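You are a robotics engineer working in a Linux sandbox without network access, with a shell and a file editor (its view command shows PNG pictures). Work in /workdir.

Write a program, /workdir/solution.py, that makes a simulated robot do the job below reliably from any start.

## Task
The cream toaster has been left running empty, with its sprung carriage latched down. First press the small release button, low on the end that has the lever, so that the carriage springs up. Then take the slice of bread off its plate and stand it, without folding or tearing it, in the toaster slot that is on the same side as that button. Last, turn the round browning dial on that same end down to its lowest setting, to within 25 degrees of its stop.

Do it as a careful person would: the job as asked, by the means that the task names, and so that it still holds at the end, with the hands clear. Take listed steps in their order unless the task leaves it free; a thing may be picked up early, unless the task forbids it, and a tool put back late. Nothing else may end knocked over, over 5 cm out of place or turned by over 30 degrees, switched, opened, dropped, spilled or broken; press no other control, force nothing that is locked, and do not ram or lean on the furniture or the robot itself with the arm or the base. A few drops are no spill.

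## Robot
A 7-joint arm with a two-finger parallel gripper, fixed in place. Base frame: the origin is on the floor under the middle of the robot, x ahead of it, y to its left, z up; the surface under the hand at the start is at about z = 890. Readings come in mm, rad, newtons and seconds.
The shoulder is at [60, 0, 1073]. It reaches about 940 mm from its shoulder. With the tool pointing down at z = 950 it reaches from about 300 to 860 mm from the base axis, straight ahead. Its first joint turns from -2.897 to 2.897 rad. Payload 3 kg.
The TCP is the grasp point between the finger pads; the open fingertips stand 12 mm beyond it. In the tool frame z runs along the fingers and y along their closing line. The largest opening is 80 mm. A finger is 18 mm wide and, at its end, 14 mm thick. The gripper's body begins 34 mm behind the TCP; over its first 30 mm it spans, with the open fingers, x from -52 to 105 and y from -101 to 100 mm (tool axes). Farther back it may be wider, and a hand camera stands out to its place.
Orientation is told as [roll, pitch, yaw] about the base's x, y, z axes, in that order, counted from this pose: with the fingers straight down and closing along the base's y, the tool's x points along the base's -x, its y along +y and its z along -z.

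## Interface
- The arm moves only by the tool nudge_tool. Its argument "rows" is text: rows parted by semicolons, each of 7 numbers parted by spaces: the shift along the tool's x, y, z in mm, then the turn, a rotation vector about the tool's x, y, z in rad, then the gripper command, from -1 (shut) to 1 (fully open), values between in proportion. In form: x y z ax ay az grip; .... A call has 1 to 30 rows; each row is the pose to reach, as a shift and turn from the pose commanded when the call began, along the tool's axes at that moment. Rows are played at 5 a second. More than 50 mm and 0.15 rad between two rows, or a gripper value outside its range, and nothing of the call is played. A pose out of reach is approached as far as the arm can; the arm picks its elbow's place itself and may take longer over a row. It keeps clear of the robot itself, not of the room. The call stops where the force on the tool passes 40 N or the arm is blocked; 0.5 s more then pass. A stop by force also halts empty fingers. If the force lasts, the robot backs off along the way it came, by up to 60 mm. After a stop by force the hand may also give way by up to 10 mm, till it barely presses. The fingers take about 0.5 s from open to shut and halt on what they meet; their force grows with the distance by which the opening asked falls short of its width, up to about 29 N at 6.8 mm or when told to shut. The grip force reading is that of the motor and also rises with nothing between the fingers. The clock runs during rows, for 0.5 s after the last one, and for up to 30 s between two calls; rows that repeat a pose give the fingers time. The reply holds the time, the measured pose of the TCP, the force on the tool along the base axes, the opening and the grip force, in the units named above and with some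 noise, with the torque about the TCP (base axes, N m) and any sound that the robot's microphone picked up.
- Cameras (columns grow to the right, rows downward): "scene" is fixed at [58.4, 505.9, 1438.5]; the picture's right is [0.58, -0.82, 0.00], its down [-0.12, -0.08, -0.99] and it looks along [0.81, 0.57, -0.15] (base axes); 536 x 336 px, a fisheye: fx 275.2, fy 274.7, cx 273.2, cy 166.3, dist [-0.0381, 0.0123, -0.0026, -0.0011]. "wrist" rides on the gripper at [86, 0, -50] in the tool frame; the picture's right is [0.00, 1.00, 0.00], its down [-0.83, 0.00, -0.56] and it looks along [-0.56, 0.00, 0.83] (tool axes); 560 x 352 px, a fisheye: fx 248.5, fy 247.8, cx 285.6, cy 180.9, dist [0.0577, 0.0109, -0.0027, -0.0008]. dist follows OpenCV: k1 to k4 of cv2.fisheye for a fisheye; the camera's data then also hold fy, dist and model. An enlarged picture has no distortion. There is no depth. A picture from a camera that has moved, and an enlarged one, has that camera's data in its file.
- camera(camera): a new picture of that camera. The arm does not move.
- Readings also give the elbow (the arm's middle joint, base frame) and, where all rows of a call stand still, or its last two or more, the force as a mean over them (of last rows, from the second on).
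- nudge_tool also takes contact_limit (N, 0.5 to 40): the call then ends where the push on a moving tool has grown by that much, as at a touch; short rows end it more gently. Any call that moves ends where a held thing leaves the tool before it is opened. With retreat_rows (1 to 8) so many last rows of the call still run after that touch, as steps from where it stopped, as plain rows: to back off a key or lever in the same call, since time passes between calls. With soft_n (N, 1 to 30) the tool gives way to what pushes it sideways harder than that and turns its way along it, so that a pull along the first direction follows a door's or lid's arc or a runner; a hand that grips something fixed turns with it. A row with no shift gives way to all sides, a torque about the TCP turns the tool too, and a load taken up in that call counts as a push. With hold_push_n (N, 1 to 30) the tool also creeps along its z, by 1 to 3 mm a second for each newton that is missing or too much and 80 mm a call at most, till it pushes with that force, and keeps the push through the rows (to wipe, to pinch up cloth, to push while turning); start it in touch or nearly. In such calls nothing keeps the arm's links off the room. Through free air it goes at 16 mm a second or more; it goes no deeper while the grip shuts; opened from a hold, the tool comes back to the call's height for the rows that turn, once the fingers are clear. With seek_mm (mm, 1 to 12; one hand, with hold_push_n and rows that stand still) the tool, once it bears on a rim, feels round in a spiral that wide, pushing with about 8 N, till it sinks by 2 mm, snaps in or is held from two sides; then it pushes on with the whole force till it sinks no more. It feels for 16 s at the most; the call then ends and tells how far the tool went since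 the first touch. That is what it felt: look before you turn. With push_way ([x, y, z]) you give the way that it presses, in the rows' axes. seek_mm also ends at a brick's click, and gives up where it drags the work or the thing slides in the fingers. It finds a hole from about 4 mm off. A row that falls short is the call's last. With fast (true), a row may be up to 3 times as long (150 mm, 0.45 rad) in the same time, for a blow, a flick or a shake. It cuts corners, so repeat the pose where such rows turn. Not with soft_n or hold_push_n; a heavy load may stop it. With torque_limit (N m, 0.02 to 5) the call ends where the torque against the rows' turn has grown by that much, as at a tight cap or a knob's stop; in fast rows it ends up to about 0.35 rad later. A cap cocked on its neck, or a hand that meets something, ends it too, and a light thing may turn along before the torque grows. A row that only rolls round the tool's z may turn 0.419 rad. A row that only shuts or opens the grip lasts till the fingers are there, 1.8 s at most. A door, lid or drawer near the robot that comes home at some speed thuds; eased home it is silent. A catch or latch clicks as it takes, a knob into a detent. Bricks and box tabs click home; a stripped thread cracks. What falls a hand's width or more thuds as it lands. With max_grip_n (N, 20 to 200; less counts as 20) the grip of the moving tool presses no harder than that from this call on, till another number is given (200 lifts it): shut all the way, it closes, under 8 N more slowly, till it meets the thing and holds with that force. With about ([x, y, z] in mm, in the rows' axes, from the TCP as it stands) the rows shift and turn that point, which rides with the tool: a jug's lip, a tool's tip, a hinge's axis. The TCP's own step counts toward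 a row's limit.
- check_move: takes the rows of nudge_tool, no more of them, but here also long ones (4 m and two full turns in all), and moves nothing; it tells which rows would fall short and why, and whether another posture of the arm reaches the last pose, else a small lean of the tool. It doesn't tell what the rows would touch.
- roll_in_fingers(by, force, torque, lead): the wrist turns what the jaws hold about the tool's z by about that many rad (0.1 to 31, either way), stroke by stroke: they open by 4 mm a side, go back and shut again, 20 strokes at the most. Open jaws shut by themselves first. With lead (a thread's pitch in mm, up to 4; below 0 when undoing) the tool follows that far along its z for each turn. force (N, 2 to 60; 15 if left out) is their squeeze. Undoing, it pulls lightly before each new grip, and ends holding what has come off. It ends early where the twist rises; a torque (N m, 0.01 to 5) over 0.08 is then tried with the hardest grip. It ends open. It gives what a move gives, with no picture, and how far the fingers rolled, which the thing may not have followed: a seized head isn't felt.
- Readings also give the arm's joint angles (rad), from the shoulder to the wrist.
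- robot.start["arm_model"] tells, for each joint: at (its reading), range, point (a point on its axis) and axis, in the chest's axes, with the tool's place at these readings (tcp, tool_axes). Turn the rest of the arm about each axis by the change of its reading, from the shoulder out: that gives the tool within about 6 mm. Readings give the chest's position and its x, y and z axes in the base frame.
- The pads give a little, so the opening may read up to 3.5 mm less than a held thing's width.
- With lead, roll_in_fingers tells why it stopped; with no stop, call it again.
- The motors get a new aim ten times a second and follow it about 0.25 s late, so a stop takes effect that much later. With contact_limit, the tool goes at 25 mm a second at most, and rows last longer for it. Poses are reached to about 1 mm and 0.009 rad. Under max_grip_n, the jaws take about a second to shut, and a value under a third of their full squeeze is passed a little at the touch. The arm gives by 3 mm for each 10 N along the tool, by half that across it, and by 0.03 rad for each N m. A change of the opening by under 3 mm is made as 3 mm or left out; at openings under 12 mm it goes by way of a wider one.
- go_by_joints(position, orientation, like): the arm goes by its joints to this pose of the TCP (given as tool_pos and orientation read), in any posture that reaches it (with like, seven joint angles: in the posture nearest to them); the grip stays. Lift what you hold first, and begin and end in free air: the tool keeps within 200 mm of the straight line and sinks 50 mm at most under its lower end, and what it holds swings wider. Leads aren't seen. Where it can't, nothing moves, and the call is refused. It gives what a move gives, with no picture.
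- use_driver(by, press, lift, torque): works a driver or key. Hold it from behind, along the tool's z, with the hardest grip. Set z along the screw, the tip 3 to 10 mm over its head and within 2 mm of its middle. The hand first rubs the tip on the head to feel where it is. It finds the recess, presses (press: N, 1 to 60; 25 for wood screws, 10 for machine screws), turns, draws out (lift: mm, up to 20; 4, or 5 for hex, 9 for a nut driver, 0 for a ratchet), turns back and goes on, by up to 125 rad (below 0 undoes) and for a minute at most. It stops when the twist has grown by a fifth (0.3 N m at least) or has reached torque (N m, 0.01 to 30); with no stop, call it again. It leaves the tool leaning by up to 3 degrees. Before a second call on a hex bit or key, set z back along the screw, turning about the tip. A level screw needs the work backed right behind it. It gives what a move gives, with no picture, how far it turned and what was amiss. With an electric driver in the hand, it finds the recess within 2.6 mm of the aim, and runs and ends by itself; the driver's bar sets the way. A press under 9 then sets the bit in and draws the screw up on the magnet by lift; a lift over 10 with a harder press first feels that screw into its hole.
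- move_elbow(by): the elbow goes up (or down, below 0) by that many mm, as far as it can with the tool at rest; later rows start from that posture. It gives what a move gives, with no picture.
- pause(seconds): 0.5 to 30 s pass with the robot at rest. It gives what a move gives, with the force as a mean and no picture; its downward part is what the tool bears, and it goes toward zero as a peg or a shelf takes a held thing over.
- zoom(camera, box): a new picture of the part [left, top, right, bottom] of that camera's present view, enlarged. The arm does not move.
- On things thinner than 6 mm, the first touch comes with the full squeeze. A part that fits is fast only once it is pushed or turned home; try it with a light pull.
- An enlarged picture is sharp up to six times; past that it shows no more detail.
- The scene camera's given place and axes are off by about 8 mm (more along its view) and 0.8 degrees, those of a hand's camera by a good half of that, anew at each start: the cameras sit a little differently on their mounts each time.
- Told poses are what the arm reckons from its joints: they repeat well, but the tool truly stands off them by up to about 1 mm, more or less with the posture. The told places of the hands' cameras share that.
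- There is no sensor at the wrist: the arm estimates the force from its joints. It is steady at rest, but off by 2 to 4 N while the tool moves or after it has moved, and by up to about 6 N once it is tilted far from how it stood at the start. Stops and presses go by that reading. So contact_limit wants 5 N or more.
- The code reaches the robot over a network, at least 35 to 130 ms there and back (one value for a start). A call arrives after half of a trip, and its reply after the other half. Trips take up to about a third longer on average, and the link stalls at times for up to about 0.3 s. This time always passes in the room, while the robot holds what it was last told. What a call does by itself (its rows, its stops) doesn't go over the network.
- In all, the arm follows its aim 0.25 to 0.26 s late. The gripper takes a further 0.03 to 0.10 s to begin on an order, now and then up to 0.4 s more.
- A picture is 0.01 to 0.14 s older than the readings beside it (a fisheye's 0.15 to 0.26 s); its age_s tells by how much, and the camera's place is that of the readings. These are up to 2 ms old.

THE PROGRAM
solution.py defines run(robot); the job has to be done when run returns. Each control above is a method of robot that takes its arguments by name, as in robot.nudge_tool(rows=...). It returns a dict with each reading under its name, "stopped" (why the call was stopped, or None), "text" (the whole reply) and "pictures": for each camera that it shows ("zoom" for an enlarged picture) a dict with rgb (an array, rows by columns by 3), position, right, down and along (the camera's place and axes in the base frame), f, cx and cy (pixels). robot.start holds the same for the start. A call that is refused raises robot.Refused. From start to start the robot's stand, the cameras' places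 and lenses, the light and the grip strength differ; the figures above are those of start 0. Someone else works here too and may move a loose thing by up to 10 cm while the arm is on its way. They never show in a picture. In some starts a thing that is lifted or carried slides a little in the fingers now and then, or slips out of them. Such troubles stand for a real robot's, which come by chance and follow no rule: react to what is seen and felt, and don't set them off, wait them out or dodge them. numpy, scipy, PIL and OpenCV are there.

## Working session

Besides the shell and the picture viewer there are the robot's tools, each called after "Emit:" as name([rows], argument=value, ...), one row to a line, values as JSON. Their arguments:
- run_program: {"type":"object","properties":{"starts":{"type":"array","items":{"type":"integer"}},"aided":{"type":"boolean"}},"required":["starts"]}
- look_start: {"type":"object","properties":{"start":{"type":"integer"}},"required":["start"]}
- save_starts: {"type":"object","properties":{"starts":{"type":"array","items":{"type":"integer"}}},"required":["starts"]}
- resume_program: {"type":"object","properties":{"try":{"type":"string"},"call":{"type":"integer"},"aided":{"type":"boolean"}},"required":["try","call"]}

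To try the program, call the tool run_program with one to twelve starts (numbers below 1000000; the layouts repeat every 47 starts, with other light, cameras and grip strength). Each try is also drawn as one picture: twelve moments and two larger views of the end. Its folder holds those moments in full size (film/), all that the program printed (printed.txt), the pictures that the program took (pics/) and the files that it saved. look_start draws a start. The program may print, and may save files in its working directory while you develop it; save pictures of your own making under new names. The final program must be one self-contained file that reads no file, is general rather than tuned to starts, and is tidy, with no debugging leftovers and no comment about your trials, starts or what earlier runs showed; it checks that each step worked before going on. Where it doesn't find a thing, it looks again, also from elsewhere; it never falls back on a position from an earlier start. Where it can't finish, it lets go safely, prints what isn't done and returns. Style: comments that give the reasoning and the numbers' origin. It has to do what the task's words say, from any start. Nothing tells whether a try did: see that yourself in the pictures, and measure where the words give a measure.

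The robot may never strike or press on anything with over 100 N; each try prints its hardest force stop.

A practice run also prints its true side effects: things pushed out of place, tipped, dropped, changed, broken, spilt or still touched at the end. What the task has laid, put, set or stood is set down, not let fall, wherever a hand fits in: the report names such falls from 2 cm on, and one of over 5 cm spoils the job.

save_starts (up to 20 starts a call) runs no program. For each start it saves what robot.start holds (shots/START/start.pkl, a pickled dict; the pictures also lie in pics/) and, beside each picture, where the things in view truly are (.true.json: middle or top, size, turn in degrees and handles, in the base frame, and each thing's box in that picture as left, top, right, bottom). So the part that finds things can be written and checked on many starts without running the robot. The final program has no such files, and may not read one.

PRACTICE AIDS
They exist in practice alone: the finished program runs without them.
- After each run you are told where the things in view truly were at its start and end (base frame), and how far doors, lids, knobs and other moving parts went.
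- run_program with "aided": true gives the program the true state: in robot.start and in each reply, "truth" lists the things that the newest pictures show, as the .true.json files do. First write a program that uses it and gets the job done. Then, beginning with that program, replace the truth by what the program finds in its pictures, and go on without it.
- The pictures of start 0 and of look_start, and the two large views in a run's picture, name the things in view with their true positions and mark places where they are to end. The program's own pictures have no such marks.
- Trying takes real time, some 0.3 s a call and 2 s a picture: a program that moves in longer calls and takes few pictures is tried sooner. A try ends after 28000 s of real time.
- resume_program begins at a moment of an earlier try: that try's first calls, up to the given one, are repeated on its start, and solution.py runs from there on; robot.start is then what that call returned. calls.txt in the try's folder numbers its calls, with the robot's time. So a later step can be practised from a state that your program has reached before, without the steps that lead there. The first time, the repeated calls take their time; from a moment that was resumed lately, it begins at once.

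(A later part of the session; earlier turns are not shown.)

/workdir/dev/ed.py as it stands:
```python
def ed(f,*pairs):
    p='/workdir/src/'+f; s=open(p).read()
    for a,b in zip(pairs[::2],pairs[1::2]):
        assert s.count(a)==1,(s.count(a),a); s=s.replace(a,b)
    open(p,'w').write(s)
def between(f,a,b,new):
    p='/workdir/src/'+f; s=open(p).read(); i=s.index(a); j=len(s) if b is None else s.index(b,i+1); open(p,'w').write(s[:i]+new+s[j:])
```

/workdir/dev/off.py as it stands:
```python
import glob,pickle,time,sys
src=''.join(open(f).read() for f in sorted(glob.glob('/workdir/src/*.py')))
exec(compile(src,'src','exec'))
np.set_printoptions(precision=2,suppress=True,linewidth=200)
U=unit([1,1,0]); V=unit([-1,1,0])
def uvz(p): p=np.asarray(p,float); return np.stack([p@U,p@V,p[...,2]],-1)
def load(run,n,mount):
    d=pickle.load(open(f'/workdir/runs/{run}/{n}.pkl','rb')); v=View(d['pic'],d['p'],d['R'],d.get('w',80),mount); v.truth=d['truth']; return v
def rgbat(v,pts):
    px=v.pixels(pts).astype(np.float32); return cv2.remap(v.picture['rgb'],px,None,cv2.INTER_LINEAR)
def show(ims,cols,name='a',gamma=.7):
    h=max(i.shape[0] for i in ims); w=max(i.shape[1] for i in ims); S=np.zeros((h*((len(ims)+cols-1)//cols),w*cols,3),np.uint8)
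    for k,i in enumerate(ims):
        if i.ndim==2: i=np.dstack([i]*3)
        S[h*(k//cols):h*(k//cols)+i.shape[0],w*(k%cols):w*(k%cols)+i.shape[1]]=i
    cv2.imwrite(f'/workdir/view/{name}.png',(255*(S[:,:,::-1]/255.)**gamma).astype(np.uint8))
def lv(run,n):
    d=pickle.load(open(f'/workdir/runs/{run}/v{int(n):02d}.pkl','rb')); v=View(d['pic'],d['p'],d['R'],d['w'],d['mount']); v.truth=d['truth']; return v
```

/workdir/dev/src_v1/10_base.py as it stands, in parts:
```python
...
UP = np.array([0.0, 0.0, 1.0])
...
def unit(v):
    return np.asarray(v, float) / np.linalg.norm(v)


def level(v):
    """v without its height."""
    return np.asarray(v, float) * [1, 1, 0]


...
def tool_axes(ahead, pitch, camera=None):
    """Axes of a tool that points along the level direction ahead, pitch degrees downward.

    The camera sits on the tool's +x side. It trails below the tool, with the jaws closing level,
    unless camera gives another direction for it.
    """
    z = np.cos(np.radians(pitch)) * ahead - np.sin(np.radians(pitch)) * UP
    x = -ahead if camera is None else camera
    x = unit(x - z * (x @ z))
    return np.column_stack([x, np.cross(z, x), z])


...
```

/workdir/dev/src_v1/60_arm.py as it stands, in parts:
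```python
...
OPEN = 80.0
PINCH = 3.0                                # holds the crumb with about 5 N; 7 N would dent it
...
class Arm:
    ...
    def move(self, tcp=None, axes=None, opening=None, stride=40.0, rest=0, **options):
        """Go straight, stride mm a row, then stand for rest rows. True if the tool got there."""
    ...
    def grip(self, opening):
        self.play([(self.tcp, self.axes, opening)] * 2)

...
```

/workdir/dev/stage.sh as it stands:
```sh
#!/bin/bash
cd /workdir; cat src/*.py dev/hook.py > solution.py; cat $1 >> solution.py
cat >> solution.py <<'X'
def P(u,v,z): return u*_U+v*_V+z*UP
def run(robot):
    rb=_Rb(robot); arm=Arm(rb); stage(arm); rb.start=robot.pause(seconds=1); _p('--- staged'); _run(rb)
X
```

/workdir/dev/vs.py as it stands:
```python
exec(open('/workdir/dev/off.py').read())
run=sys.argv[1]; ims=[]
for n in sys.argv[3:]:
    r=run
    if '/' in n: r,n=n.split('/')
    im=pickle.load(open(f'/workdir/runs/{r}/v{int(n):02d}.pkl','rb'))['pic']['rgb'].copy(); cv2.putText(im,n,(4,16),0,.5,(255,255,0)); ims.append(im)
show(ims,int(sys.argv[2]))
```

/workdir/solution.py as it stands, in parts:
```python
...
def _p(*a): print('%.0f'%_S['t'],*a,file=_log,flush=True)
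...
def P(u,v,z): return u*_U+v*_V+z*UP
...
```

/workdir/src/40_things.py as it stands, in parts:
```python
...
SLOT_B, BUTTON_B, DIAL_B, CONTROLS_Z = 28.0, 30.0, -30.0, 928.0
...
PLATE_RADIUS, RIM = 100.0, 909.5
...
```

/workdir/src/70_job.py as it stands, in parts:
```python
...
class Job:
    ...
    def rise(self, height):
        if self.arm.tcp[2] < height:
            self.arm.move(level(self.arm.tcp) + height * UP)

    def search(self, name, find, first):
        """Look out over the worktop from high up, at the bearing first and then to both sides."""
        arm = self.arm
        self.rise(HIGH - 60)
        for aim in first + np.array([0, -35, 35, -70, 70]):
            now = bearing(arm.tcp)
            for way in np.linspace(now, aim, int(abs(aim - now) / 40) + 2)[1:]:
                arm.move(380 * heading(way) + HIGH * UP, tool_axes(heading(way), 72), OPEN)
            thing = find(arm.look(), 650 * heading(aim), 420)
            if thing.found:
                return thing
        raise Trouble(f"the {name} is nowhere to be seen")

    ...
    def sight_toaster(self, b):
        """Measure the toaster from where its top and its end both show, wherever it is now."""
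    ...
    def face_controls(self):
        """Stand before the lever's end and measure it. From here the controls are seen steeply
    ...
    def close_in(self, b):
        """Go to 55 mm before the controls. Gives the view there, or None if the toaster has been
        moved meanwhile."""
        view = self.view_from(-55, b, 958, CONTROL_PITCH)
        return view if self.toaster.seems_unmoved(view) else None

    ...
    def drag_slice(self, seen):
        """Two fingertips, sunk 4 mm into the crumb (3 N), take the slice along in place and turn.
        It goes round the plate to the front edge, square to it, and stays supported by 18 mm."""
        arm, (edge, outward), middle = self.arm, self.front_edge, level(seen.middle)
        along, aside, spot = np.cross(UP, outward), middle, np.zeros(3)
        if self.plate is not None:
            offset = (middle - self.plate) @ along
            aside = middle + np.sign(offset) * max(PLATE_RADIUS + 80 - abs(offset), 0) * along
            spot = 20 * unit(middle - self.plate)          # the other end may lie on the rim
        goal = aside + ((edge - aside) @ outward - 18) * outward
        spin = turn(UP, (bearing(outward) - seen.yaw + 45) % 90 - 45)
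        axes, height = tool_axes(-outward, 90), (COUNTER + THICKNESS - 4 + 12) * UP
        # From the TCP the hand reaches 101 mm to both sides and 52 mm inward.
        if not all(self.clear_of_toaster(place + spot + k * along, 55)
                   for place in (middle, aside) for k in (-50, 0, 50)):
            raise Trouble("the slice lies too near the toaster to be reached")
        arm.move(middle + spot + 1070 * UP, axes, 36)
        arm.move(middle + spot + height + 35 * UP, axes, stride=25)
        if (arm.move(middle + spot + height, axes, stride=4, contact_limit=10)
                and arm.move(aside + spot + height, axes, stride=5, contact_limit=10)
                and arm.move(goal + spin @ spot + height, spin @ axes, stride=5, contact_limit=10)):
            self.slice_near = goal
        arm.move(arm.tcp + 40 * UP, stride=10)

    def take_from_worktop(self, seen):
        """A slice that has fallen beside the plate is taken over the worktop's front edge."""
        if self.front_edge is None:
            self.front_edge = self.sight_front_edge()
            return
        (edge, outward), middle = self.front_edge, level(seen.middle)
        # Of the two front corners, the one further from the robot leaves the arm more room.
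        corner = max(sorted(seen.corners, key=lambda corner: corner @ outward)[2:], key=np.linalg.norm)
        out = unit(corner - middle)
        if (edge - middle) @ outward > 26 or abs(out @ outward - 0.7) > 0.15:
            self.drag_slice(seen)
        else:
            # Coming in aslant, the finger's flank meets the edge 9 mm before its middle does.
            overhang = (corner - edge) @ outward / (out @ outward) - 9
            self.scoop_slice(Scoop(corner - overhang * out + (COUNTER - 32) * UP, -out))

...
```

```bash
cd /workdir && grep -n -e 'scoop_slice' -A1 runs/019_start19/log.txt | cut -c1-100; grep camera runs/019_start19/calls.txt | tr '\n' ';' | sed 's/ s camera//g'
cat > /tmp/s.py <<'E'
def stage(arm):
    arm.grip(14); arm.robot.pause(seconds=1)
E
dev/stage.sh /tmp/s.py
```

```text
31:93     scoop_slice done None [array([408.6,  70. ,   0. ])] w 3.6 gf 4.1
32-98 v15 [479.6, 20.2, 1259.2] w 3.6 gf 3.9 q [1.0, -0.5, -0.0, 2.2, -0.1, 1.3, 0.2]
3 4.9;6 13.6;9 17.1;12 21.7;15 25.1;18 28.0;21 30.8;32 42.6;36 46.8;39 50.1;42 53.3;45 57.5;54 70.7;58 77.9;72 97.6;75 101.7;79 105.6;86 115.9;89 119.5;92 122.2;109 147.7;112 150.5;
```

Emit:
resume_program(try="019_start21", call=66, aided=true)

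```text
start 21: the program ran to its end; ended at 242 s after 104 calls; force stops 0; side effects: none; picture: runs/028_start21/film.png
truly, at the start (base frame, mm): toaster cancel button middle [378.0, 562.0, 928.0], slid to -0.0 (shut 0.0, open 2.0); slice of bread middle [509.0, 240.0, 903.0]; left toaster slot top [476.0, 658.0, 935.0], turned 45.0 degrees; toaster browning dial middle [418.0, 517.0, 928.0], turned to 100.0 degrees (shut 0.0, open 250.0); dish paste tub middle [99.0, 665.0, 908.0], turned -45.0 degrees; kettle switch middle [326.0, 782.0, 928.0], turned to 0.0 degrees (shut 0.0, open 14.0); toaster lever middle [474.0, 616.0, 941.0], slid to 75.2 (shut 0.0, open 76.0); toaster middle [496.0, 638.0, 985.0], turned -45.0 degrees; kettle lid middle [357.0, 888.0, 1105.0], turned to -0.0 degrees (shut 0.0, open 82.0)
truly, at the end (base frame, mm): toaster cancel button middle [379.0, 560.0, 928.0], slid to -0.0 (shut 0.0, open 2.0); slice of bread middle [458.0, 646.0, 1060.0]; left toaster slot top [477.0, 657.0, 1010.0], turned 46.0 degrees; toaster browning dial middle [420.0, 516.0, 928.0], turned to 0.0 degrees (shut 0.0, open 250.0); toaster lever middle [475.0, 615.0, 1016.0], slid to -0.0 (shut 0.0, open 76.0); toaster middle [497.0, 637.0, 985.0], turned -44.0 degrees; side plate middle [509.0, 241.0, 900.0], turned -45.0 degrees; dish paste tub middle [99.0, 665.0, 908.0], turned -45.0 degrees; kettle switch middle [326.0, 782.0, 928.0], turned to 0.0 degrees (shut 0.0, open 14.0); lid middle [756.0, 516.0, 1100.0], turned -45.0 degrees; sandwich pack cover middle [722.0, 348.0, 939.0], turned -51.0 degrees; ham sandwich middle [724.0, 350.0, 916.0]
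truly, parts that move: toaster cancel button slides from 0 (shut) to 2 (open) mm: -0 at the start, -0 to -0 on the way, -0 at the end; toaster browning dial turns from 0 (shut) to 250 (open) degrees: 100 at the start, -0 to 100 on the way, 0 at the end; kettle switch turns from 0 (shut) to 14 (open) degrees: 0 at the start, 0 to 0 on the way, 0 at the end; toaster lever slides from 0 (shut) to 76 (open) mm: 75.2 at the start, -0 to 75.2 on the way, -0 at the end; kettle lid turns from 0 (shut) to 82 (open) degrees: -0 at the start, -0 to -0 on the way, -0 at the end; top drawer slides from 0 (shut) to 380 (open) mm: 0 at the start, 0 to 0 on the way, 0 at the end; worktop light switch turns from -9 (shut) to 9 (open) degrees: 9 at the start, 9 to 9 on the way, 9 at the end; spray bottle trigger turns from 0 (shut) to 20 (open) degrees: -0 at the start, -0 to -0 on the way, -0 at the end
```

```bash
cd /workdir && python dev/sum.py 028 | cut -c1-700; grep -e Slice -e front_edge -e drag runs/028_start21/log.txt | cut -c1-150
```

```text
028_start21 T24 T21 T19 T19 S.41(488,-311,262 off) S.56(481,-303,82 off) S.55(480,-302,81 off) S.56(419,-368,54 off) [170 row 2: left [393.0, -397.1, 917.8] w 3.6 gf 4.1] scoop(3.6 gf 3.9) T19 h[76. -6.] T6 h[76.5 -6.9] stands True T20 T16 T16 dial 102.0 T20 T16 T16 dial 2.0 
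   242 SHORT [545.8, 60.0, 1180.0] [545.3, 59.5, 1139.2] 0.00 [0.9, -0.1, 0.2, 2.0, 2.9, -0.6, -2.7]
  
124     Slice q 0.41 [488.3, -311.8, 902.0] yaw 262 plate None [480.8, -302.6, 907.0] [530.3, -189.5, 900.0]
128     Slice q 0.56 [481.2, -303.3, 902.0] yaw 82 plate None [480.8, -302.6, 907.0] [800.4, -550.1, 900.0]
133     find_front_edge ([397.8, 14.9, 0.0], [-100.0, -0.1, -0.0])
137     Slice q 0.55 [480.9, -302.9, 902.0] yaw 81 plate None [480.8, -302.6, 907.0] [800.4, -550.1, 900.0]
151     drag_slice done None [] w 35.7 gf 0.0
155     Slice q 0.56 [419.1, -368.7, 902.0] yaw 54 plate None [420.0, -367.7, 895.0] [530.3, -189.5, 900.0]
```

Emit:
resume_program(try="019_start19", call=72, aided=true)

```text
start 19: the program ran to its end; ended at 276 s after 123 calls; force stops 0; side effects: none; picture: runs/029_start19/film.png
truly, at the start (base frame, mm): toaster cancel button middle [272.0, 527.0, 928.0], slid to -0.0 (shut 0.0, open 2.0); slice of bread middle [403.0, 204.0, 903.0]; toaster browning dial middle [312.0, 482.0, 928.0], turned to 100.0 degrees (shut 0.0, open 250.0); dish paste tub middle [-7.0, 629.0, 908.0], turned -45.0 degrees
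truly, at the end (base frame, mm): toaster cancel button middle [272.0, 527.0, 928.0], slid to -0.0 (shut 0.0, open 2.0); slice of bread middle [187.0, 266.0, 895.0]; toaster browning dial middle [312.0, 482.0, 928.0], turned to 100.0 degrees (shut 0.0, open 250.0); side plate middle [403.0, 205.0, 900.0], turned -45.0 degrees
truly, parts that move: toaster cancel button slides from 0 (shut) to 2 (open) mm: -0 at the start, -0 to 0.6 on the way, -0 at the end; toaster browning dial turns from 0 (shut) to 250 (open) degrees: 100 at the start, 100 to 100 on the way, 100 at the end; toaster lever slides from 0 (shut) to 76 (open) mm: 75.2 at the start, -0 to 75.2 on the way, -0 at the end; kettle lid turns from 0 (shut) to 82 (open) degrees: -0 at the start, -0 to -0 on the way, -0 at the end; kettle switch turns from 0 (shut) to 14 (open) degrees: 0 at the start, 0 to 0 on the way, 0 at the end; top drawer slides from 0 (shut) to 380 (open) mm: 0 at the start, 0 to 0 on the way, 0 at the end
Not done: stand the slice in the slot, turn the dial down (the slice can't be picked up)
```

```bash
cd /workdir && grep -v -e ' Toaster' runs/029_start19/log.txt | cut -c1-170 | sed -n 9,26p; python dev/vs.py 028_start21 2 8 11
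```

```text
127 v06 [437.4, 149.2, 1030.1] w 80.0 gf 0.0 q [0.8, -0.5, 0.5, 2.8, -0.1, 0.3, 0.6]
127     carriage_is_up True
131 v07 [360.1, 122.6, 1258.8] w 80.0 gf 0.0 q [1.1, -0.8, 0.1, 2.4, 0.0, 1.3, 0.1]
131     Slice q 0.83 [480.5, 56.0, 902.0] yaw 12 plate None [479.4, 56.6, 897.0] [429.9, -140.0, 900.0]
134 v08 [470.7, 55.3, 1160.4] w 80.0 gf 0.1 q [1.0, -0.4, -0.0, 2.2, -0.0, 1.3, 0.1]
134     Slice q 0.91 [480.5, 56.0, 902.0] yaw 12 plate None [479.4, 56.6, 897.0] [429.9, -140.0, 900.0]
137 v09 [329.8, -0.4, 1149.7] w 80.0 gf 0.0 q [1.0, -0.9, -0.0, 2.6, -0.0, 1.4, 0.2]
137     find_front_edge ([299.8, 82.0, 0.0], [-100.0, 0.1, -0.0])
140 v10 [470.4, 54.3, 1160.3] w 80.0 gf 0.0 q [1.0, -0.4, -0.0, 2.2, -0.0, 1.3, 0.1]
140     Slice q 0.91 [480.5, 56.0, 902.0] yaw 12 plate None [479.4, 56.6, 897.0] [429.9, -140.0, 900.0]
157     drag_slice done None [] w 35.5 gf 0.0
161 v11 [308.4, 54.9, 1069.4] w 80.0 gf 0.1 q [0.7, -1.0, 0.4, 2.8, 0.3, 1.3, -0.1]
161     Slice q 0.88 [322.0, 55.6, 902.0] yaw 45 plate None [320.3, 55.9, 895.0] [429.9, -140.0, 900.0]
170   SHORT [302.9, 71.5, 911.1] [273.6, 95.8, 910.2] 0.00 [2.4, -0.5, -0.7, 3.0, -1.3, 1.3, 1.1]
171     scoop_slice done None [] w 80.0 gf 0.1
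176 v12 [311.7, 54.0, 1069.8] w 80.0 gf 0.2 q [2.2, -1.3, -0.8, 2.7, -0.8, 1.6, 0.9]
176     Slice q 0.89 [322.0, 55.6, 902.0] yaw 45 plate None [320.3, 55.9, 895.0] [429.9, -140.0, 900.0]
184   SHORT [302.9, 71.5, 911.1] [272.2, 97.7, 911.0] 0.00 [2.4, -0.5, -0.7, 3.0, -1.3, 1.3, 1.1]
```

View /workdir/view/a.png

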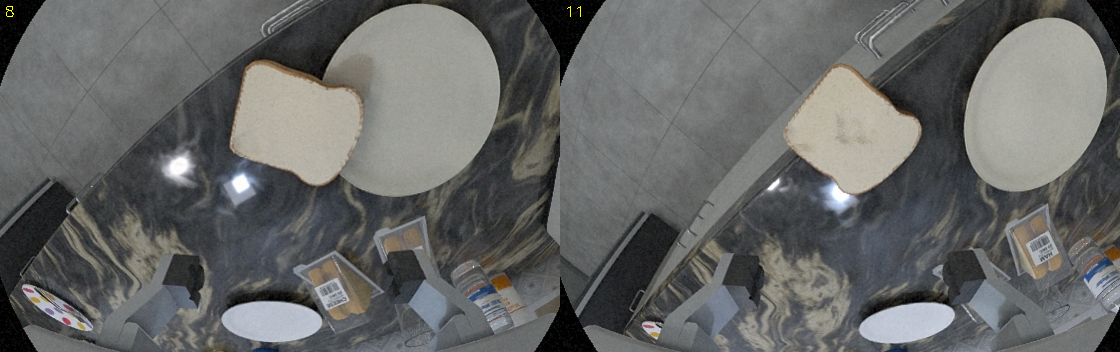

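```bash
cd /workdir && python - <<'E'
import sys; sys.path.insert(0,'dev')
from ed import *
ed('70_job.py','''            offset = (middle - self.plate) @ along
            aside = middle + np.sign(offset) * max(PLATE_RADIUS + 80 - abs(offset), 0) * along
            spot = 20 * unit(middle - self.plate)          # the other end may lie on the rim
        goal = aside + ((edge - aside) @ outward - 18) * outward
''','''            along *= np.sign((middle - self.plate) @ along)
            aside = middle + max(PLATE_RADIUS + 80 - (middle - self.plate) @ along, 0) * along
            spot = 20 * unit(middle - self.plate)          # the other end may lie on the rim
        # The elbow folds too far for a scoop within 430 mm of the base.
        depth = edge @ outward - 18
        goal = depth * outward + max(aside @ along, np.sqrt(max(430 ** 2 - depth ** 2, 0))) * along
''','''        if (edge - middle) @ outward > 26 or abs(out @ outward - 0.7) > 0.15:
''','''        if ((edge - middle) @ outward > 26 or abs(out @ outward - 0.7) > 0.15
                or np.linalg.norm(middle) < 415):
''')
E
dev/stage.sh /tmp/s.py
```

```text
(no output)
```

Emit:
resume_program(try="019_start19", call=72, aided=true)

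```text
start 19: the program ran to its end; ended at 223 s after 91 calls; force stops 0; side effects: none; picture: runs/030_start19/film.png
truly, at the start (base frame, mm): toaster cancel button middle [272.0, 527.0, 928.0], slid to -0.0 (shut 0.0, open 2.0); slice of bread middle [403.0, 204.0, 903.0]; toaster browning dial middle [312.0, 482.0, 928.0], turned to 100.0 degrees (shut 0.0, open 250.0); dish paste tub middle [-7.0, 629.0, 908.0], turned -45.0 degrees
truly, at the end (base frame, mm): toaster cancel button middle [272.0, 527.0, 928.0], slid to -0.0 (shut 0.0, open 2.0); slice of bread middle [20.0, 429.0, 895.0]; toaster browning dial middle [312.0, 482.0, 928.0], turned to 100.0 degrees (shut 0.0, open 250.0); dish paste tub middle [-7.0, 629.0, 908.0], turned -45.0 degrees; kettle switch middle [220.0, 747.0, 928.0], turned to 0.0 degrees (shut 0.0, open 14.0)
truly, parts that move: toaster cancel button slides from 0 (shut) to 2 (open) mm: -0 at the start, -0 to -0 on the way, -0 at the end; toaster browning dial turns from 0 (shut) to 250 (open) degrees: 100 at the start, 100 to 100 on the way, 100 at the end; toaster lever slides from 0 (shut) to 76 (open) mm: -0 at the start, -0 to -0 on the way, -0 at the end; kettle lid turns from 0 (shut) to 82 (open) degrees: -0 at the start, -0 to -0 on the way, -0 at the end; kettle switch turns from 0 (shut) to 14 (open) degrees: 0 at the start, 0 to 0 on the way, 0 at the end; top drawer slides from 0 (shut) to 380 (open) mm: 0 at the start, 0 to 0 on the way, 0 at the end
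Not done: stand the slice in the slot, turn the dial down (the slice can't be picked up)
```

```bash
cd /workdir && grep -v -e ' Toaster' runs/030_start19/log.txt | cut -c1-170 | sed -n 16,28p
```

```text
137     find_front_edge ([300.0, 77.9, 0.0], [-100.0, -0.1, -0.0])
140 v10 [470.9, 55.3, 1160.8] w 80.0 gf 0.0 q [1.0, -0.4, -0.0, 2.2, 0.0, 1.3, 0.1]
140     Slice q 0.90 [479.9, 55.7, 902.0] yaw 12 plate None [479.4, 56.6, 897.0] [429.9, -140.0, 900.0]
161     drag_slice done None [] w 35.5 gf 0.1
164 v11 [310.6, 283.8, 1069.6] w 80.0 gf 0.1 q [1.4, -0.4, 0.2, 2.5, 0.1, 1.1, 0.1]
164     Slice q 0.83 [318.5, 288.2, 902.0] yaw 46 plate None [317.5, 289.2, 895.0] [429.9, -140.0, 900.0]
170   SHORT [259.3, 335.4, 986.1] [259.4, 335.3, 990.5] 0.10 [2.6, -0.0, -0.5, 2.4, -0.7, 1.3, 0.8]
170     scoop_slice done None [] w 80.0 gf 0.1
171   ! [] stopped in row 2: the arm was blocked; the commanded pose is now the measured one [259.6, 335.0, 1002.9] w 80.0 gf 0.1
174 v12 [311.1, 281.9, 1070.2] w 80.0 gf 0.0 q [2.4, -0.5, -0.7, 2.5, -0.3, 1.1, 0.4]
174     Slice q 0.82 [318.2, 288.6, 902.0] yaw 46 plate None [317.5, 289.2, 895.0] [429.9, -140.0, 900.0]
177   ! [] stopped in row 8: the arm was blocked (arm near the robot's body); the commanded pose is now the measured one [259.8, 335.2, 995.8] w 80.0 gf 0.0
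177     scoop_slice done None [] w 80.0 gf 0.0
```

```bash
cd /workdir && python - <<'E'
import sys; sys.path.insert(0,'dev')
from ed import *
ed('70_job.py','''        # The elbow folds too far for a scoop within 430 mm of the base.
        depth = edge @ outward - 18
        goal = depth * outward + max(aside @ along, np.sqrt(max(430 ** 2 - depth ** 2, 0))) * along
''','''        # Right in front of the base the elbow can't fold far enough for a scoop.
        goal = (edge @ outward - 18) * outward + max(aside @ along, 130) * along
''','''                or np.linalg.norm(middle) < 415):
''','''                or abs(middle @ np.cross(UP, outward)) < 115):
''')
E
dev/stage.sh /tmp/s.py
```

```text
(no output)
```

Emit:
resume_program(try="019_start19", call=72, aided=true)

```text
start 19: the program ran to its end; ended at 244 s after 104 calls; force stops 0; side effects: none; picture: runs/031_start19/film.png
truly, at the start (base frame, mm): toaster cancel button middle [272.0, 527.0, 928.0], slid to -0.0 (shut 0.0, open 2.0); slice of bread middle [403.0, 204.0, 903.0]; toaster browning dial middle [312.0, 482.0, 928.0], turned to 100.0 degrees (shut 0.0, open 250.0); dish paste tub middle [-7.0, 629.0, 908.0], turned -45.0 degrees
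truly, at the end (base frame, mm): toaster cancel button middle [272.0, 527.0, 928.0], slid to -0.0 (shut 0.0, open 2.0); slice of bread middle [350.0, 610.0, 1059.0]; toaster browning dial middle [312.0, 482.0, 928.0], turned to 0.0 degrees (shut 0.0, open 250.0); toaster lever middle [368.0, 581.0, 1016.0], slid to -0.0 (shut 0.0, open 76.0); toaster middle [390.0, 603.0, 985.0], turned -45.0 degrees; side plate middle [403.0, 205.0, 900.0], turned -45.0 degrees; dish paste tub middle [-7.0, 629.0, 908.0], turned -45.0 degrees; kettle switch middle [220.0, 747.0, 928.0], turned to 0.0 degrees (shut 0.0, open 14.0); lid middle [650.0, 481.0, 1100.0], turned -45.0 degrees
truly, parts that move: toaster cancel button slides from 0 (shut) to 2 (open) mm: -0 at the start, -0 to -0 on the way, -0 at the end; toaster browning dial turns from 0 (shut) to 250 (open) degrees: 100 at the start, -0 to 100 on the way, 0 at the end; toaster lever slides from 0 (shut) to 76 (open) mm: -0 at the start, -0 to -0 on the way, -0 at the end; kettle lid turns from 0 (shut) to 82 (open) degrees: -0 at the start, -0 to -0 on the way, -0 at the end; kettle switch turns from 0 (shut) to 14 (open) degrees: 0 at the start, 0 to 0 on the way, 0 at the end; top drawer slides from 0 (shut) to 380 (open) mm: 0 at the start, 0 to 0 on the way, 0 at the end; hood light switch turns from -9 (shut) to 9 (open) degrees: 9 at the start, 9 to 9 on the way, 9 at the end; worktop light switch turns from -9 (shut) to 9 (open) degrees: 9 at the start, 9 to 9 on the way, 9 at the end
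```

```bash
cd /workdir && cat > /tmp/s.py <<'E'
def stage(arm):
    real=Job.insert_slice; n=[0]
    def fake(s):
        n[0]+=1
        if n[0]>1: return real(s)
        s.rise(1150); s.sight_toaster(-130)
    Job.insert_slice=fake
E
dev/stage.sh /tmp/s.py
```

```text
(no output)
```

Emit:
resume_program(try="019_start21", call=37, aided=true)

```text
start 21: the program ran to its end; ended at 232 s after 135 calls; force stops 0; side effects: none; picture: runs/032_start21/film.png
truly, at the start (base frame, mm): toaster cancel button middle [378.0, 562.0, 928.0], slid to -0.0 (shut 0.0, open 2.0); slice of bread middle [509.0, 240.0, 903.0]; left toaster slot top [476.0, 658.0, 935.0], turned 45.0 degrees; toaster browning dial middle [418.0, 517.0, 928.0], turned to 100.0 degrees (shut 0.0, open 250.0); dish paste tub middle [99.0, 665.0, 908.0], turned -45.0 degrees; kettle switch middle [326.0, 782.0, 928.0], turned to 0.0 degrees (shut 0.0, open 14.0); toaster lever middle [474.0, 616.0, 941.0], slid to 75.2 (shut 0.0, open 76.0); toaster middle [496.0, 638.0, 985.0], turned -45.0 degrees; kettle lid middle [357.0, 888.0, 1105.0], turned to -0.0 degrees (shut 0.0, open 82.0)
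truly, at the end (base frame, mm): toaster cancel button middle [379.0, 561.0, 928.0], slid to -0.0 (shut 0.0, open 2.0); slice of bread middle [463.0, 633.0, 1060.0]; toaster browning dial middle [419.0, 516.0, 928.0], turned to 0.0 degrees (shut 0.0, open 250.0); toaster lever middle [474.0, 615.0, 1016.0], slid to -0.0 (shut 0.0, open 76.0); toaster middle [496.0, 638.0, 985.0], turned -45.0 degrees; side plate middle [509.0, 241.0, 900.0], turned -45.0 degrees; lid middle [756.0, 516.0, 1100.0], turned -45.0 degrees; dish paste tub middle [99.0, 665.0, 908.0], turned -45.0 degrees; kettle switch middle [326.0, 782.0, 928.0], turned to 0.0 degrees (shut 0.0, open 14.0)
truly, parts that move: toaster cancel button slides from 0 (shut) to 2 (open) mm: -0 at the start, -0 to 0.7 on the way, -0 at the end; toaster browning dial turns from 0 (shut) to 250 (open) degrees: 100 at the start, -0 to 100 on the way, 0 at the end; kettle switch turns from 0 (shut) to 14 (open) degrees: 0 at the start, 0 to 0 on the way, 0 at the end; toaster lever slides from 0 (shut) to 76 (open) mm: 75.2 at the start, -0 to 75.2 on the way, -0 at the end; kettle lid turns from 0 (shut) to 82 (open) degrees: -0 at the start, -0 to -0 on the way, -0 at the end; top drawer slides from 0 (shut) to 380 (open) mm: 0 at the start, 0 to 0 on the way, 0 at the end; worktop light switch turns from -9 (shut) to 9 (open) degrees: 9 at the start, 9 to 9 on the way, 9 at the end; spray bottle trigger turns from 0 (shut) to 20 (open) degrees: -0 at the start, -0 to -0 on the way, -0 at the end
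```

```bash
cd /workdir && grep -v -e ' Toaster' runs/032_start21/log.txt | cut -c1-200 | sed -n 20,40p
```

```text
118   ! [] stopped in row 2: the held thing left the tool; the commanded pose is now the measured one [469.2, -266.2, 950.2] w 3.8 gf 3.3
121     scoop_slice done None [array([510. , 240.7,   0. ])] w 3.8 gf 3.3
125 v12 [580.1, -30.7, 1259.7] w 3.8 gf 3.2 q [1.4, -0.3, -0.5, 1.9, -0.2, 1.2, 0.1]
128 v13 [530.9, -190.6, 1260.5] w 3.8 gf 3.2 q [1.3, -0.2, -0.7, 1.7, -0.1, 1.5, 0.2]
141     lay_back done None [] w 80.0 gf 0.0
145 v14 [521.0, -187.9, 1069.8] w 80.0 gf 0.1 q [1.1, -0.2, -0.6, 2.2, -0.1, 1.0, 0.1]
145     Slice q 0.78 [497.8, -240.9, 919.3] yaw 64 plate [530.3, -191.1] [499.2, -243.2, 909.0] [530.3, -189.5, 900.0]
148 v15 [488.8, -236.0, 1070.0] w 80.0 gf 0.1 q [1.0, -0.2, -0.6, 2.3, -0.1, 1.0, 0.1]
148     Slice q 0.84 [497.4, -241.9, 919.5] yaw 64 plate [530.7, -190.9] [499.2, -243.2, 909.0] [530.3, -189.5, 900.0]
153 v16 [455.5, -312.8, 1018.7] w 80.0 gf 0.0 q [0.9, 0.1, -1.0, 2.2, 0.9, 1.4, -0.8]
169     scoop_slice done None [array([510.3, 240.2,   0. ])] w 3.6 gf 3.6
174 v17 [577.7, -30.7, 1259.0] w 3.6 gf 2.7 q [1.3, -0.3, -0.5, 1.9, -0.1, 1.2, 0.1]
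178 v18 [782.1, 130.3, 1234.3] w 3.6 gf 3.0 q [1.4, 0.3, -0.4, 1.5, -0.0, 0.7, 0.3]
178     held_slice [80.  -5.3] [[-42.0, -7.0, 97.0], [-42.0, 6.0, 97.0], [71.0, 1.0, 29.0], [76.0, -9.0, 34.0], [17.0, -3.0, 68.0]]
182 v19 [782.3, 130.7, 1176.5] w 3.6 gf 3.1 q [1.4, 0.3, -0.4, 1.6, -0.1, 0.6, 0.3]
182     held_slice [80.5 -5. ] [[-41.0, -6.0, 98.0], [-40.0, 6.0, 98.0], [71.0, 2.0, 29.0], [77.0, -8.0, 33.0], [18.0, -2.0, 68.0]]
188     insert_slice done None [] w 33.6 gf 0.0
192 v20 [716.5, -69.7, 1230.2] w 79.8 gf 0.1 q [1.0, 0.3, -0.4, 1.4, 0.4, 1.4, -1.2]
192     slice_stands True [775.0, 120.2, 1060.0]
196 v21 [535.7, 98.0, 1030.6] w 79.8 gf 0.1 q [0.9, -0.2, 0.1, 2.6, -0.4, 0.3, 0.6]
199 v22 [612.6, 69.4, 957.6] w 79.8 gf 0.2 q [0.7, 0.2, 0.1, 2.3, -1.7, 0.1, 1.7]
```

View /workdir/runs/032_start21/film.png

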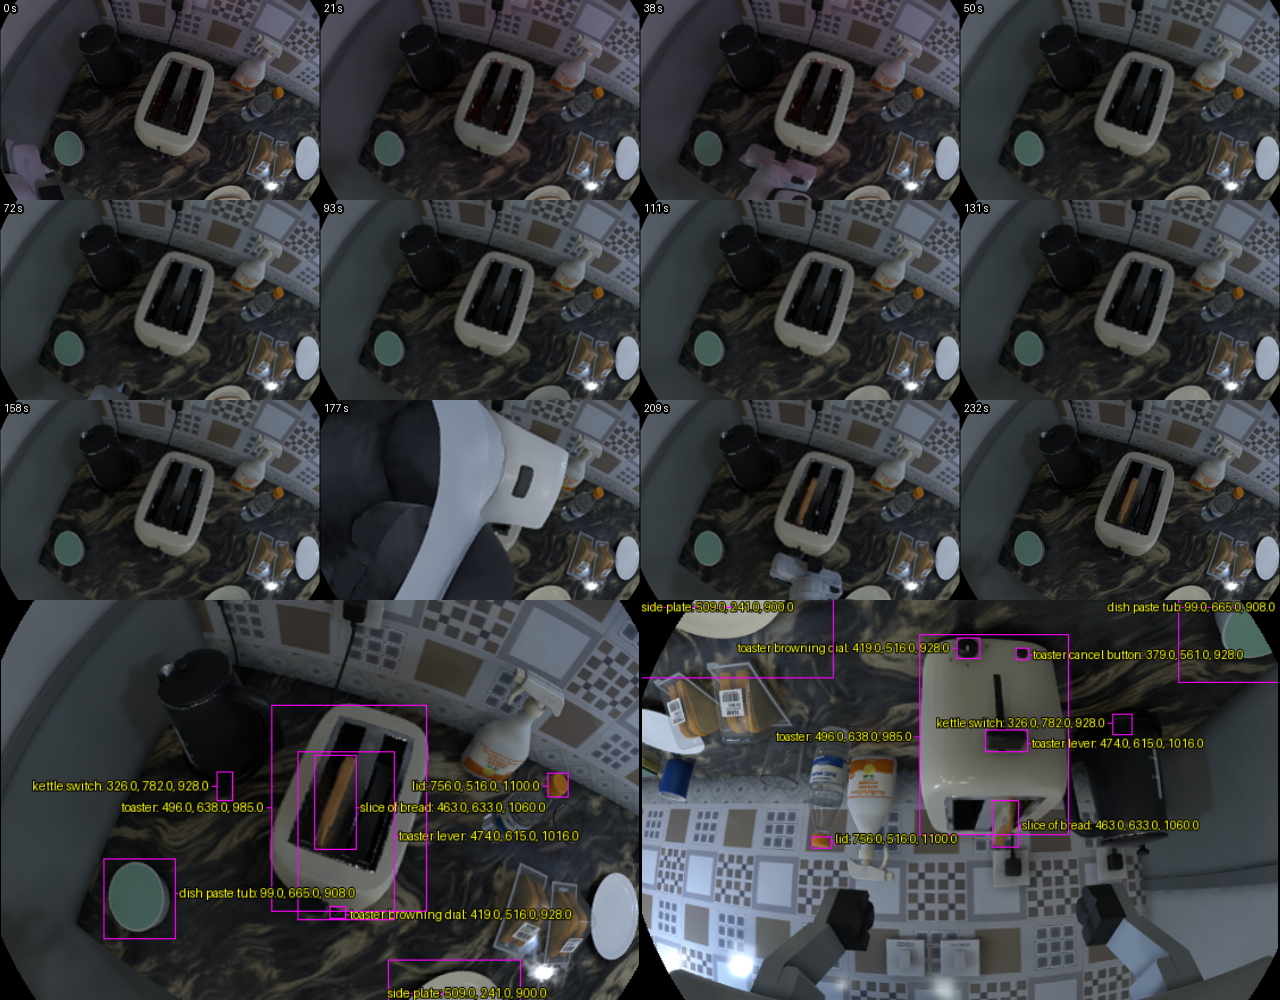

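```bash
cd /workdir && python - <<'E'
import sys; sys.path.insert(0,'dev')
from ed import *
ed('70_job.py','''        arm = self.arm
        for attempt in range(5):
            self.face_controls()
            view = self.close_in(DIAL_B)''','''        arm = self.arm
        self.sight_toaster(0)
        for _ in range(5):
            self.face_controls()
            view = self.close_in(DIAL_B)''')
E
cat > /tmp/s.py <<'E'
def stage(arm):
    # shove the plate toward the toaster, with a turn
    c=P(530,-190,0); d=unit(P(55,85,0)); ax=tool_axes(d,90); side=np.cross(UP,d)
    arm.move(arm.tcp-60*_U); arm.move(level(arm.tcp)+1150*UP); arm.move(c-120*d+1100*UP,tool_axes(_U,90),OPEN); arm.move(c-120*d+960*UP,ax,OPEN)
    arm.move(c-120*d+908*UP,stride=8); arm.move(c+(100-100)*d+908*UP,stride=5); arm.move(arm.tcp-10*d+5*UP); arm.move(arm.tcp+200*UP)
E
dev/stage.sh /tmp/s.py
```

```text
(no output)
```

Emit:
resume_program(try="019_start21", call=37, aided=true)

```text
start 21: the program ran to its end; ended at 207 s after 110 calls; force stops 0; side effects: bread plate was pushed out of place; picture: runs/033_start21/film.png
truly, at the start (base frame, mm): toaster cancel button middle [378.0, 562.0, 928.0], slid to -0.0 (shut 0.0, open 2.0); slice of bread middle [509.0, 240.0, 903.0]; left toaster slot top [476.0, 658.0, 935.0], turned 45.0 degrees; toaster browning dial middle [418.0, 517.0, 928.0], turned to 100.0 degrees (shut 0.0, open 250.0); dish paste tub middle [99.0, 665.0, 908.0], turned -45.0 degrees; kettle switch middle [326.0, 782.0, 928.0], turned to 0.0 degrees (shut 0.0, open 14.0); toaster lever middle [474.0, 616.0, 941.0], slid to 75.2 (shut 0.0, open 76.0); toaster middle [496.0, 638.0, 985.0], turned -45.0 degrees; kettle lid middle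 [357.0, 888.0, 1105.0], turned to -0.0 degrees (shut 0.0, open 82.0)
truly, at the end (base frame, mm): toaster cancel button middle [379.0, 561.0, 928.0], slid to -0.0 (shut 0.0, open 2.0); slice of bread middle [456.0, 645.0, 1060.0]; left toaster slot top [477.0, 657.0, 1010.0], turned 46.0 degrees; toaster browning dial middle [420.0, 516.0, 928.0], turned to 0.0 degrees (shut 0.0, open 250.0); toaster lever middle [475.0, 615.0, 1016.0], slid to -0.0 (shut 0.0, open 76.0); toaster middle [497.0, 637.0, 985.0], turned -44.0 degrees; side plate middle [489.0, 337.0, 900.0], turned -46.0 degrees; dish paste tub middle [99.0, 665.0, 908.0], turned -45.0 degrees; lid middle [756.0, 516.0, 1100.0], turned -45.0 degrees; kettle switch middle [326.0, 782.0, 928.0], turned to 0.0 degrees (shut 0.0, open 14.0)
truly, parts that move: toaster cancel button slides from 0 (shut) to 2 (open) mm: -0 at the start, -0 to -0 on the way, -0 at the end; toaster browning dial turns from 0 (shut) to 250 (open) degrees: 100 at the start, -0 to 100 on the way, 0 at the end; kettle switch turns from 0 (shut) to 14 (open) degrees: 0 at the start, 0 to 0 on the way, 0 at the end; toaster lever slides from 0 (shut) to 76 (open) mm: 75.2 at the start, -0 to 75.2 on the way, -0 at the end; kettle lid turns from 0 (shut) to 82 (open) degrees: -0 at the start, -0 to -0 on the way, -0 at the end; top drawer slides from 0 (shut) to 380 (open) mm: 0 at the start, 0 to 0 on the way, 0 at the end; spray bottle trigger turns from 0 (shut) to 20 (open) degrees: -0 at the start, -0 to -0 on the way, -0 at the end; worktop light switch turns from -9 (shut) to 9 (open) degrees: 9 at the start, 9 to 9 on the way, 9 at the end
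```

```bash
cd /workdir && python dev/sum.py 033 | cut -c1-500; cat > /tmp/s.py <<'E'
def stage(arm):
    # shove the toaster to the left, with a turn
    ax=tool_axes(_U,90)
    arm.move(level(arm.tcp)+1260*UP); arm.move(P(765,-60,1260),ax,0); arm.move(P(765,-60,1065),stride=20)
    arm.move(P(765,80,1065),stride=5); arm.move(arm.tcp-20*_V); arm.move(P(765,60,1260)); arm.move(P(450,60,1200),opening=OPEN)
E
dev/stage.sh /tmp/s.py
```

```text
033_start21 T24 T20 T18 T19 S.65(583,-107,57) S.85(583,-109,57) S.84(583,-110,56) push68 S.82(541,-163,57) [137 row 2: left [524.9, -186.0, 949.6] w 3.4 gf 3.9] scoop(3.4 gf 3.9) T20 h[76.5 -6.5] T7 h[76.5 -6.2] stands True T16 T19 T15 T15 dial 104.0 T20 T16 T16 dial 2.0
```

Emit:
resume_program(try="019_start21", call=3, aided=true)

```text
start 21: the program ran to its end; ended at 193 s after 135 calls; force stops 0; side effects: toaster was pushed out of place; picture: runs/034_start21/film.png
truly, at the start (base frame, mm): toaster cancel button middle [378.0, 562.0, 928.0], slid to -0.0 (shut 0.0, open 2.0); slice of bread middle [509.0, 240.0, 903.0]; left toaster slot top [476.0, 658.0, 935.0], turned 45.0 degrees; toaster browning dial middle [418.0, 517.0, 928.0], turned to 100.0 degrees (shut 0.0, open 250.0); dish paste tub middle [99.0, 665.0, 908.0], turned -45.0 degrees; kettle switch middle [326.0, 782.0, 928.0], turned to 0.0 degrees (shut 0.0, open 14.0); toaster lever middle [474.0, 616.0, 941.0], slid to 75.2 (shut 0.0, open 76.0); toaster middle [496.0, 638.0, 985.0], turned -45.0 degrees; kettle lid middle [357.0, 888.0, 1105.0], turned to -0.0 degrees (shut 0.0, open 82.0)
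truly, at the end (base frame, mm): toaster cancel button middle [330.0, 629.0, 928.0], slid to -0.0 (shut 0.0, open 2.0); slice of bread middle [418.0, 702.0, 1060.0]; toaster browning dial middle [364.0, 579.0, 928.0], turned to 0.4 degrees (shut 0.0, open 250.0); toaster lever middle [432.0, 670.0, 1016.0], slid to -0.0 (shut 0.0, open 76.0); toaster middle [457.0, 689.0, 985.0], turned -52.0 degrees; dish paste tub middle [99.0, 665.0, 908.0], turned -45.0 degrees; kettle switch middle [326.0, 782.0, 928.0], turned to 0.0 degrees (shut 0.0, open 14.0); kettle lid middle [357.0, 888.0, 1105.0], turned to -0.0 degrees (shut 0.0, open 82.0); kettle middle [377.0, 867.0, 1004.0], turned -45.0 degrees; side plate middle [509.0, 241.0, 900.0], turned -45.0 degrees
truly, parts that move: toaster cancel button slides from 0 (shut) to 2 (open) mm: -0 at the start, -0 to 1.1 on the way, -0 at the end; toaster browning dial turns from 0 (shut) to 250 (open) degrees: 100 at the start, 0.4 to 100 on the way, 0.4 at the end; kettle switch turns from 0 (shut) to 14 (open) degrees: 0 at the start, 0 to 0 on the way, 0 at the end; toaster lever slides from 0 (shut) to 76 (open) mm: 75.2 at the start, -0 to 75.4 on the way, -0 at the end; kettle lid turns from 0 (shut) to 82 (open) degrees: -0 at the start, -0 to -0 on the way, -0 at the end; spray bottle trigger turns from 0 (shut) to 20 (open) degrees: -0 at the start, -0 to -0 on the way, -0 at the end; hood light switch turns from -9 (shut) to 9 (open) degrees: 9 at the start, 9 to 9 on the way, 9 at the end; worktop light switch turns from -9 (shut) to 9 (open) degrees: 9 at the start, 9 to 9 on the way, 9 at the end
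```

```bash
cd /workdir && cat > /tmp/s.py <<'E'
def stage(arm):
    # belief offsets = the toaster is moved between two looks; and a slip on the way over the toaster
    n=dict(c=0,s=0,i=0)
    ci=Job.close_in
    def close_in(s,b):
        n['c']+=1
        if n['c']==1: s.toaster.middle=s.toaster.middle+P(-40,70,0); _p('OFFSET')
        if n['c']==3: s.toaster.middle=s.toaster.middle+P(-60,-25,0); _p('OFFSET')
        return ci(s,b)
    Job.close_in=close_in
    st=Job.sight_toaster
    def sight(s,b):
        r=st(s,b)
        if b and not n['s']: n['s']=1; s.toaster.middle=s.toaster.middle+P(60,-56,0); _p('OFFSET')
        return r
    Job.sight_toaster=sight
E
dev/stage.sh /tmp/s.py; cp solution.py /tmp/sol_a.py
```

```text
(no output)
```

Emit:
resume_program(try="019_start21", call=3, aided=true)

```text
start 21: the program ran to its end; ended at 187 s after 142 calls; force stops 0; side effects: none; picture: runs/035_start21/film.png
truly, at the start (base frame, mm): toaster cancel button middle [378.0, 562.0, 928.0], slid to -0.0 (shut 0.0, open 2.0); slice of bread middle [509.0, 240.0, 903.0]; left toaster slot top [476.0, 658.0, 935.0], turned 45.0 degrees; toaster browning dial middle [418.0, 517.0, 928.0], turned to 100.0 degrees (shut 0.0, open 250.0); dish paste tub middle [99.0, 665.0, 908.0], turned -45.0 degrees; kettle switch middle [326.0, 782.0, 928.0], turned to 0.0 degrees (shut 0.0, open 14.0); toaster lever middle [474.0, 616.0, 941.0], slid to 75.2 (shut 0.0, open 76.0); toaster middle [496.0, 638.0, 985.0], turned -45.0 degrees; kettle lid middle [357.0, 888.0, 1105.0], turned to -0.0 degrees (shut 0.0, open 82.0)
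truly, at the end (base frame, mm): toaster cancel button middle [380.0, 560.0, 928.0], slid to -0.0 (shut 0.0, open 2.0); slice of bread middle [456.0, 645.0, 1060.0]; left toaster slot top [477.0, 657.0, 1010.0], turned 46.0 degrees; toaster browning dial middle [420.0, 515.0, 928.0], turned to 0.0 degrees (shut 0.0, open 250.0); toaster lever middle [475.0, 615.0, 1016.0], slid to -0.0 (shut 0.0, open 76.0); toaster middle [497.0, 637.0, 985.0], turned -44.0 degrees; side plate middle [509.0, 241.0, 900.0], turned -45.0 degrees; lid middle [756.0, 516.0, 1100.0], turned -45.0 degrees; dish paste tub middle [99.0, 665.0, 908.0], turned -45.0 degrees; kettle switch middle [326.0, 782.0, 928.0], turned to 0.0 degrees (shut 0.0, open 14.0)
truly, parts that move: toaster cancel button slides from 0 (shut) to 2 (open) mm: -0 at the start, -0 to 1.4 on the way, -0 at the end; toaster browning dial turns from 0 (shut) to 250 (open) degrees: 100 at the start, -0 to 100 on the way, 0 at the end; kettle switch turns from 0 (shut) to 14 (open) degrees: 0 at the start, 0 to 0 on the way, 0 at the end; toaster lever slides from 0 (shut) to 76 (open) mm: 75.2 at the start, -0 to 75.4 on the way, -0 at the end; kettle lid turns from 0 (shut) to 82 (open) degrees: -0 at the start, -0 to -0 on the way, -0 at the end; top drawer slides from 0 (shut) to 380 (open) mm: 0 at the start, 0 to 0 on the way, 0 at the end; worktop light switch turns from -9 (shut) to 9 (open) degrees: 9 at the start, 9 to 9 on the way, 9 at the end; spray bottle trigger turns from 0 (shut) to 20 (open) degrees: -0 at the start, -0 to -0 on the way, -0 at the end
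```

```bash
cd /workdir && grep -A4 OFFSET runs/035_start21/log.txt | cut -c1-130;  cat > /tmp/s.py <<'E'
def stage(arm):
    arm.move(P(740,85,1240),opening=PINCH); arm.grip(14); arm.robot.pause(seconds=1)
E
dev/stage.sh /tmp/s.py
```

```text
31 OFFSET
33 v07 [573.9, 166.7, 958.4] w 80.0 gf 0.0 q [1.1, 0.1, -0.0, 2.3, -1.6, 0.2, 1.8]
33     Toaster face [660.0, 141.0] yaw 47.2 hand 1 merit 2.0 c 0.18 [667.5, 70.7, 928.0]
36 v08 [497.7, 165.1, 1029.8] w 80.0 gf 0.0 q [1.2, -0.2, -0.1, 2.6, -0.6, 0.3, 0.9]
36     Toaster face [669.5, 70.1] yaw 45.5 hand 1 merit 15.0 c 0.85 [667.5, 70.7, 928.0]
--
104 OFFSET
109 v18 [842.0, 75.4, 1234.9] w 3.4 gf 3.9 q [1.3, 0.5, -0.5, 1.2, 0.2, 0.8, 0.0]
109     held_slice [76.5 -8. ] [[-53.0, -4.0, 74.0], [-53.0, 8.0, 74.0], [70.0, -1.0, 26.0], [69.0, -13.0, 26.0], [10.0, -3.0, 54.
109     Toaster face [726.0, 13.1] yaw 45.1 hand 1 merit 1.4 c 0.19 [667.5, 69.3, 928.0]
112 v19 [638.0, -86.8, 1259.6] w 3.4 gf 3.6 q [1.3, -0.0, -0.5, 1.7, 0.0, 1.2, -0.1]
--
141 OFFSET
144 v26 [554.6, 41.9, 957.7] w 79.8 gf 0.0 q [0.8, 0.1, 0.0, 2.4, -2.1, -0.0, 2.1]
144     Toaster face [636.4, 59.4] yaw 47.4 hand 1 merit 3.3 c 0.25 [667.5, 69.3, 928.0]
146 v27 [479.0, 69.3, 1029.9] w 79.8 gf 0.1 q [1.2, -0.4, -0.3, 2.8, -0.6, 0.3, 0.7]
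146     Toaster face [668.9, 69.3] yaw 45.8 hand 1 merit 18.9 c 0.83 [667.5, 69.3, 928.0]
```

Emit:
resume_program(try="019_start21", call=73, aided=true)

```text
start 21: the program ran to its end; ended at 159 s after 44 calls; force stops 0; side effects: none; picture: runs/036_start21/film.png
truly, at the start (base frame, mm): toaster cancel button middle [378.0, 562.0, 928.0], slid to -0.0 (shut 0.0, open 2.0); slice of bread middle [509.0, 240.0, 903.0]; left toaster slot top [476.0, 658.0, 935.0], turned 45.0 degrees; toaster browning dial middle [418.0, 517.0, 928.0], turned to 100.0 degrees (shut 0.0, open 250.0); dish paste tub middle [99.0, 665.0, 908.0], turned -45.0 degrees; kettle switch middle [326.0, 782.0, 928.0], turned to 0.0 degrees (shut 0.0, open 14.0); toaster lever middle [474.0, 616.0, 941.0], slid to 75.2 (shut 0.0, open 76.0); toaster middle [496.0, 638.0, 985.0], turned -45.0 degrees; kettle lid middle [357.0, 888.0, 1105.0], turned to -0.0 degrees (shut 0.0, open 82.0)
truly, at the end (base frame, mm): toaster cancel button middle [378.0, 562.0, 928.0], slid to -0.0 (shut 0.0, open 2.0); slice of bread middle [506.0, 616.0, 1064.0]; left toaster slot top [476.0, 658.0, 1010.0], turned 45.0 degrees; toaster browning dial middle [418.0, 517.0, 928.0], turned to 100.0 degrees (shut 0.0, open 250.0)
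truly, parts that move: toaster cancel button slides from 0 (shut) to 2 (open) mm: -0 at the start, -0 to -0 on the way, -0 at the end; toaster browning dial turns from 0 (shut) to 250 (open) degrees: 100 at the start, 100 to 100 on the way, 100 at the end; kettle switch turns from 0 (shut) to 14 (open) degrees: 0 at the start, 0 to 0 on the way, 0 at the end; toaster lever slides from 0 (shut) to 76 (open) mm: 75.2 at the start, -0 to 75.2 on the way, -0 at the end; kettle lid turns from 0 (shut) to 82 (open) degrees: -0 at the start, -0 to -0 on the way, -0 at the end; worktop light switch turns from -9 (shut) to 9 (open) degrees: 9 at the start, 9 to 9 on the way, 9 at the end; spray bottle trigger turns from 0 (shut) to 20 (open) degrees: -0 at the start, -0 to -0 on the way, -0 at the end; hood light switch turns from -9 (shut) to 9 (open) degrees: 9 at the start, 9 to 9 on the way, 9 at the end
Not done: stand the slice in the slot, turn the dial down (the slice is nowhere to be seen)
```

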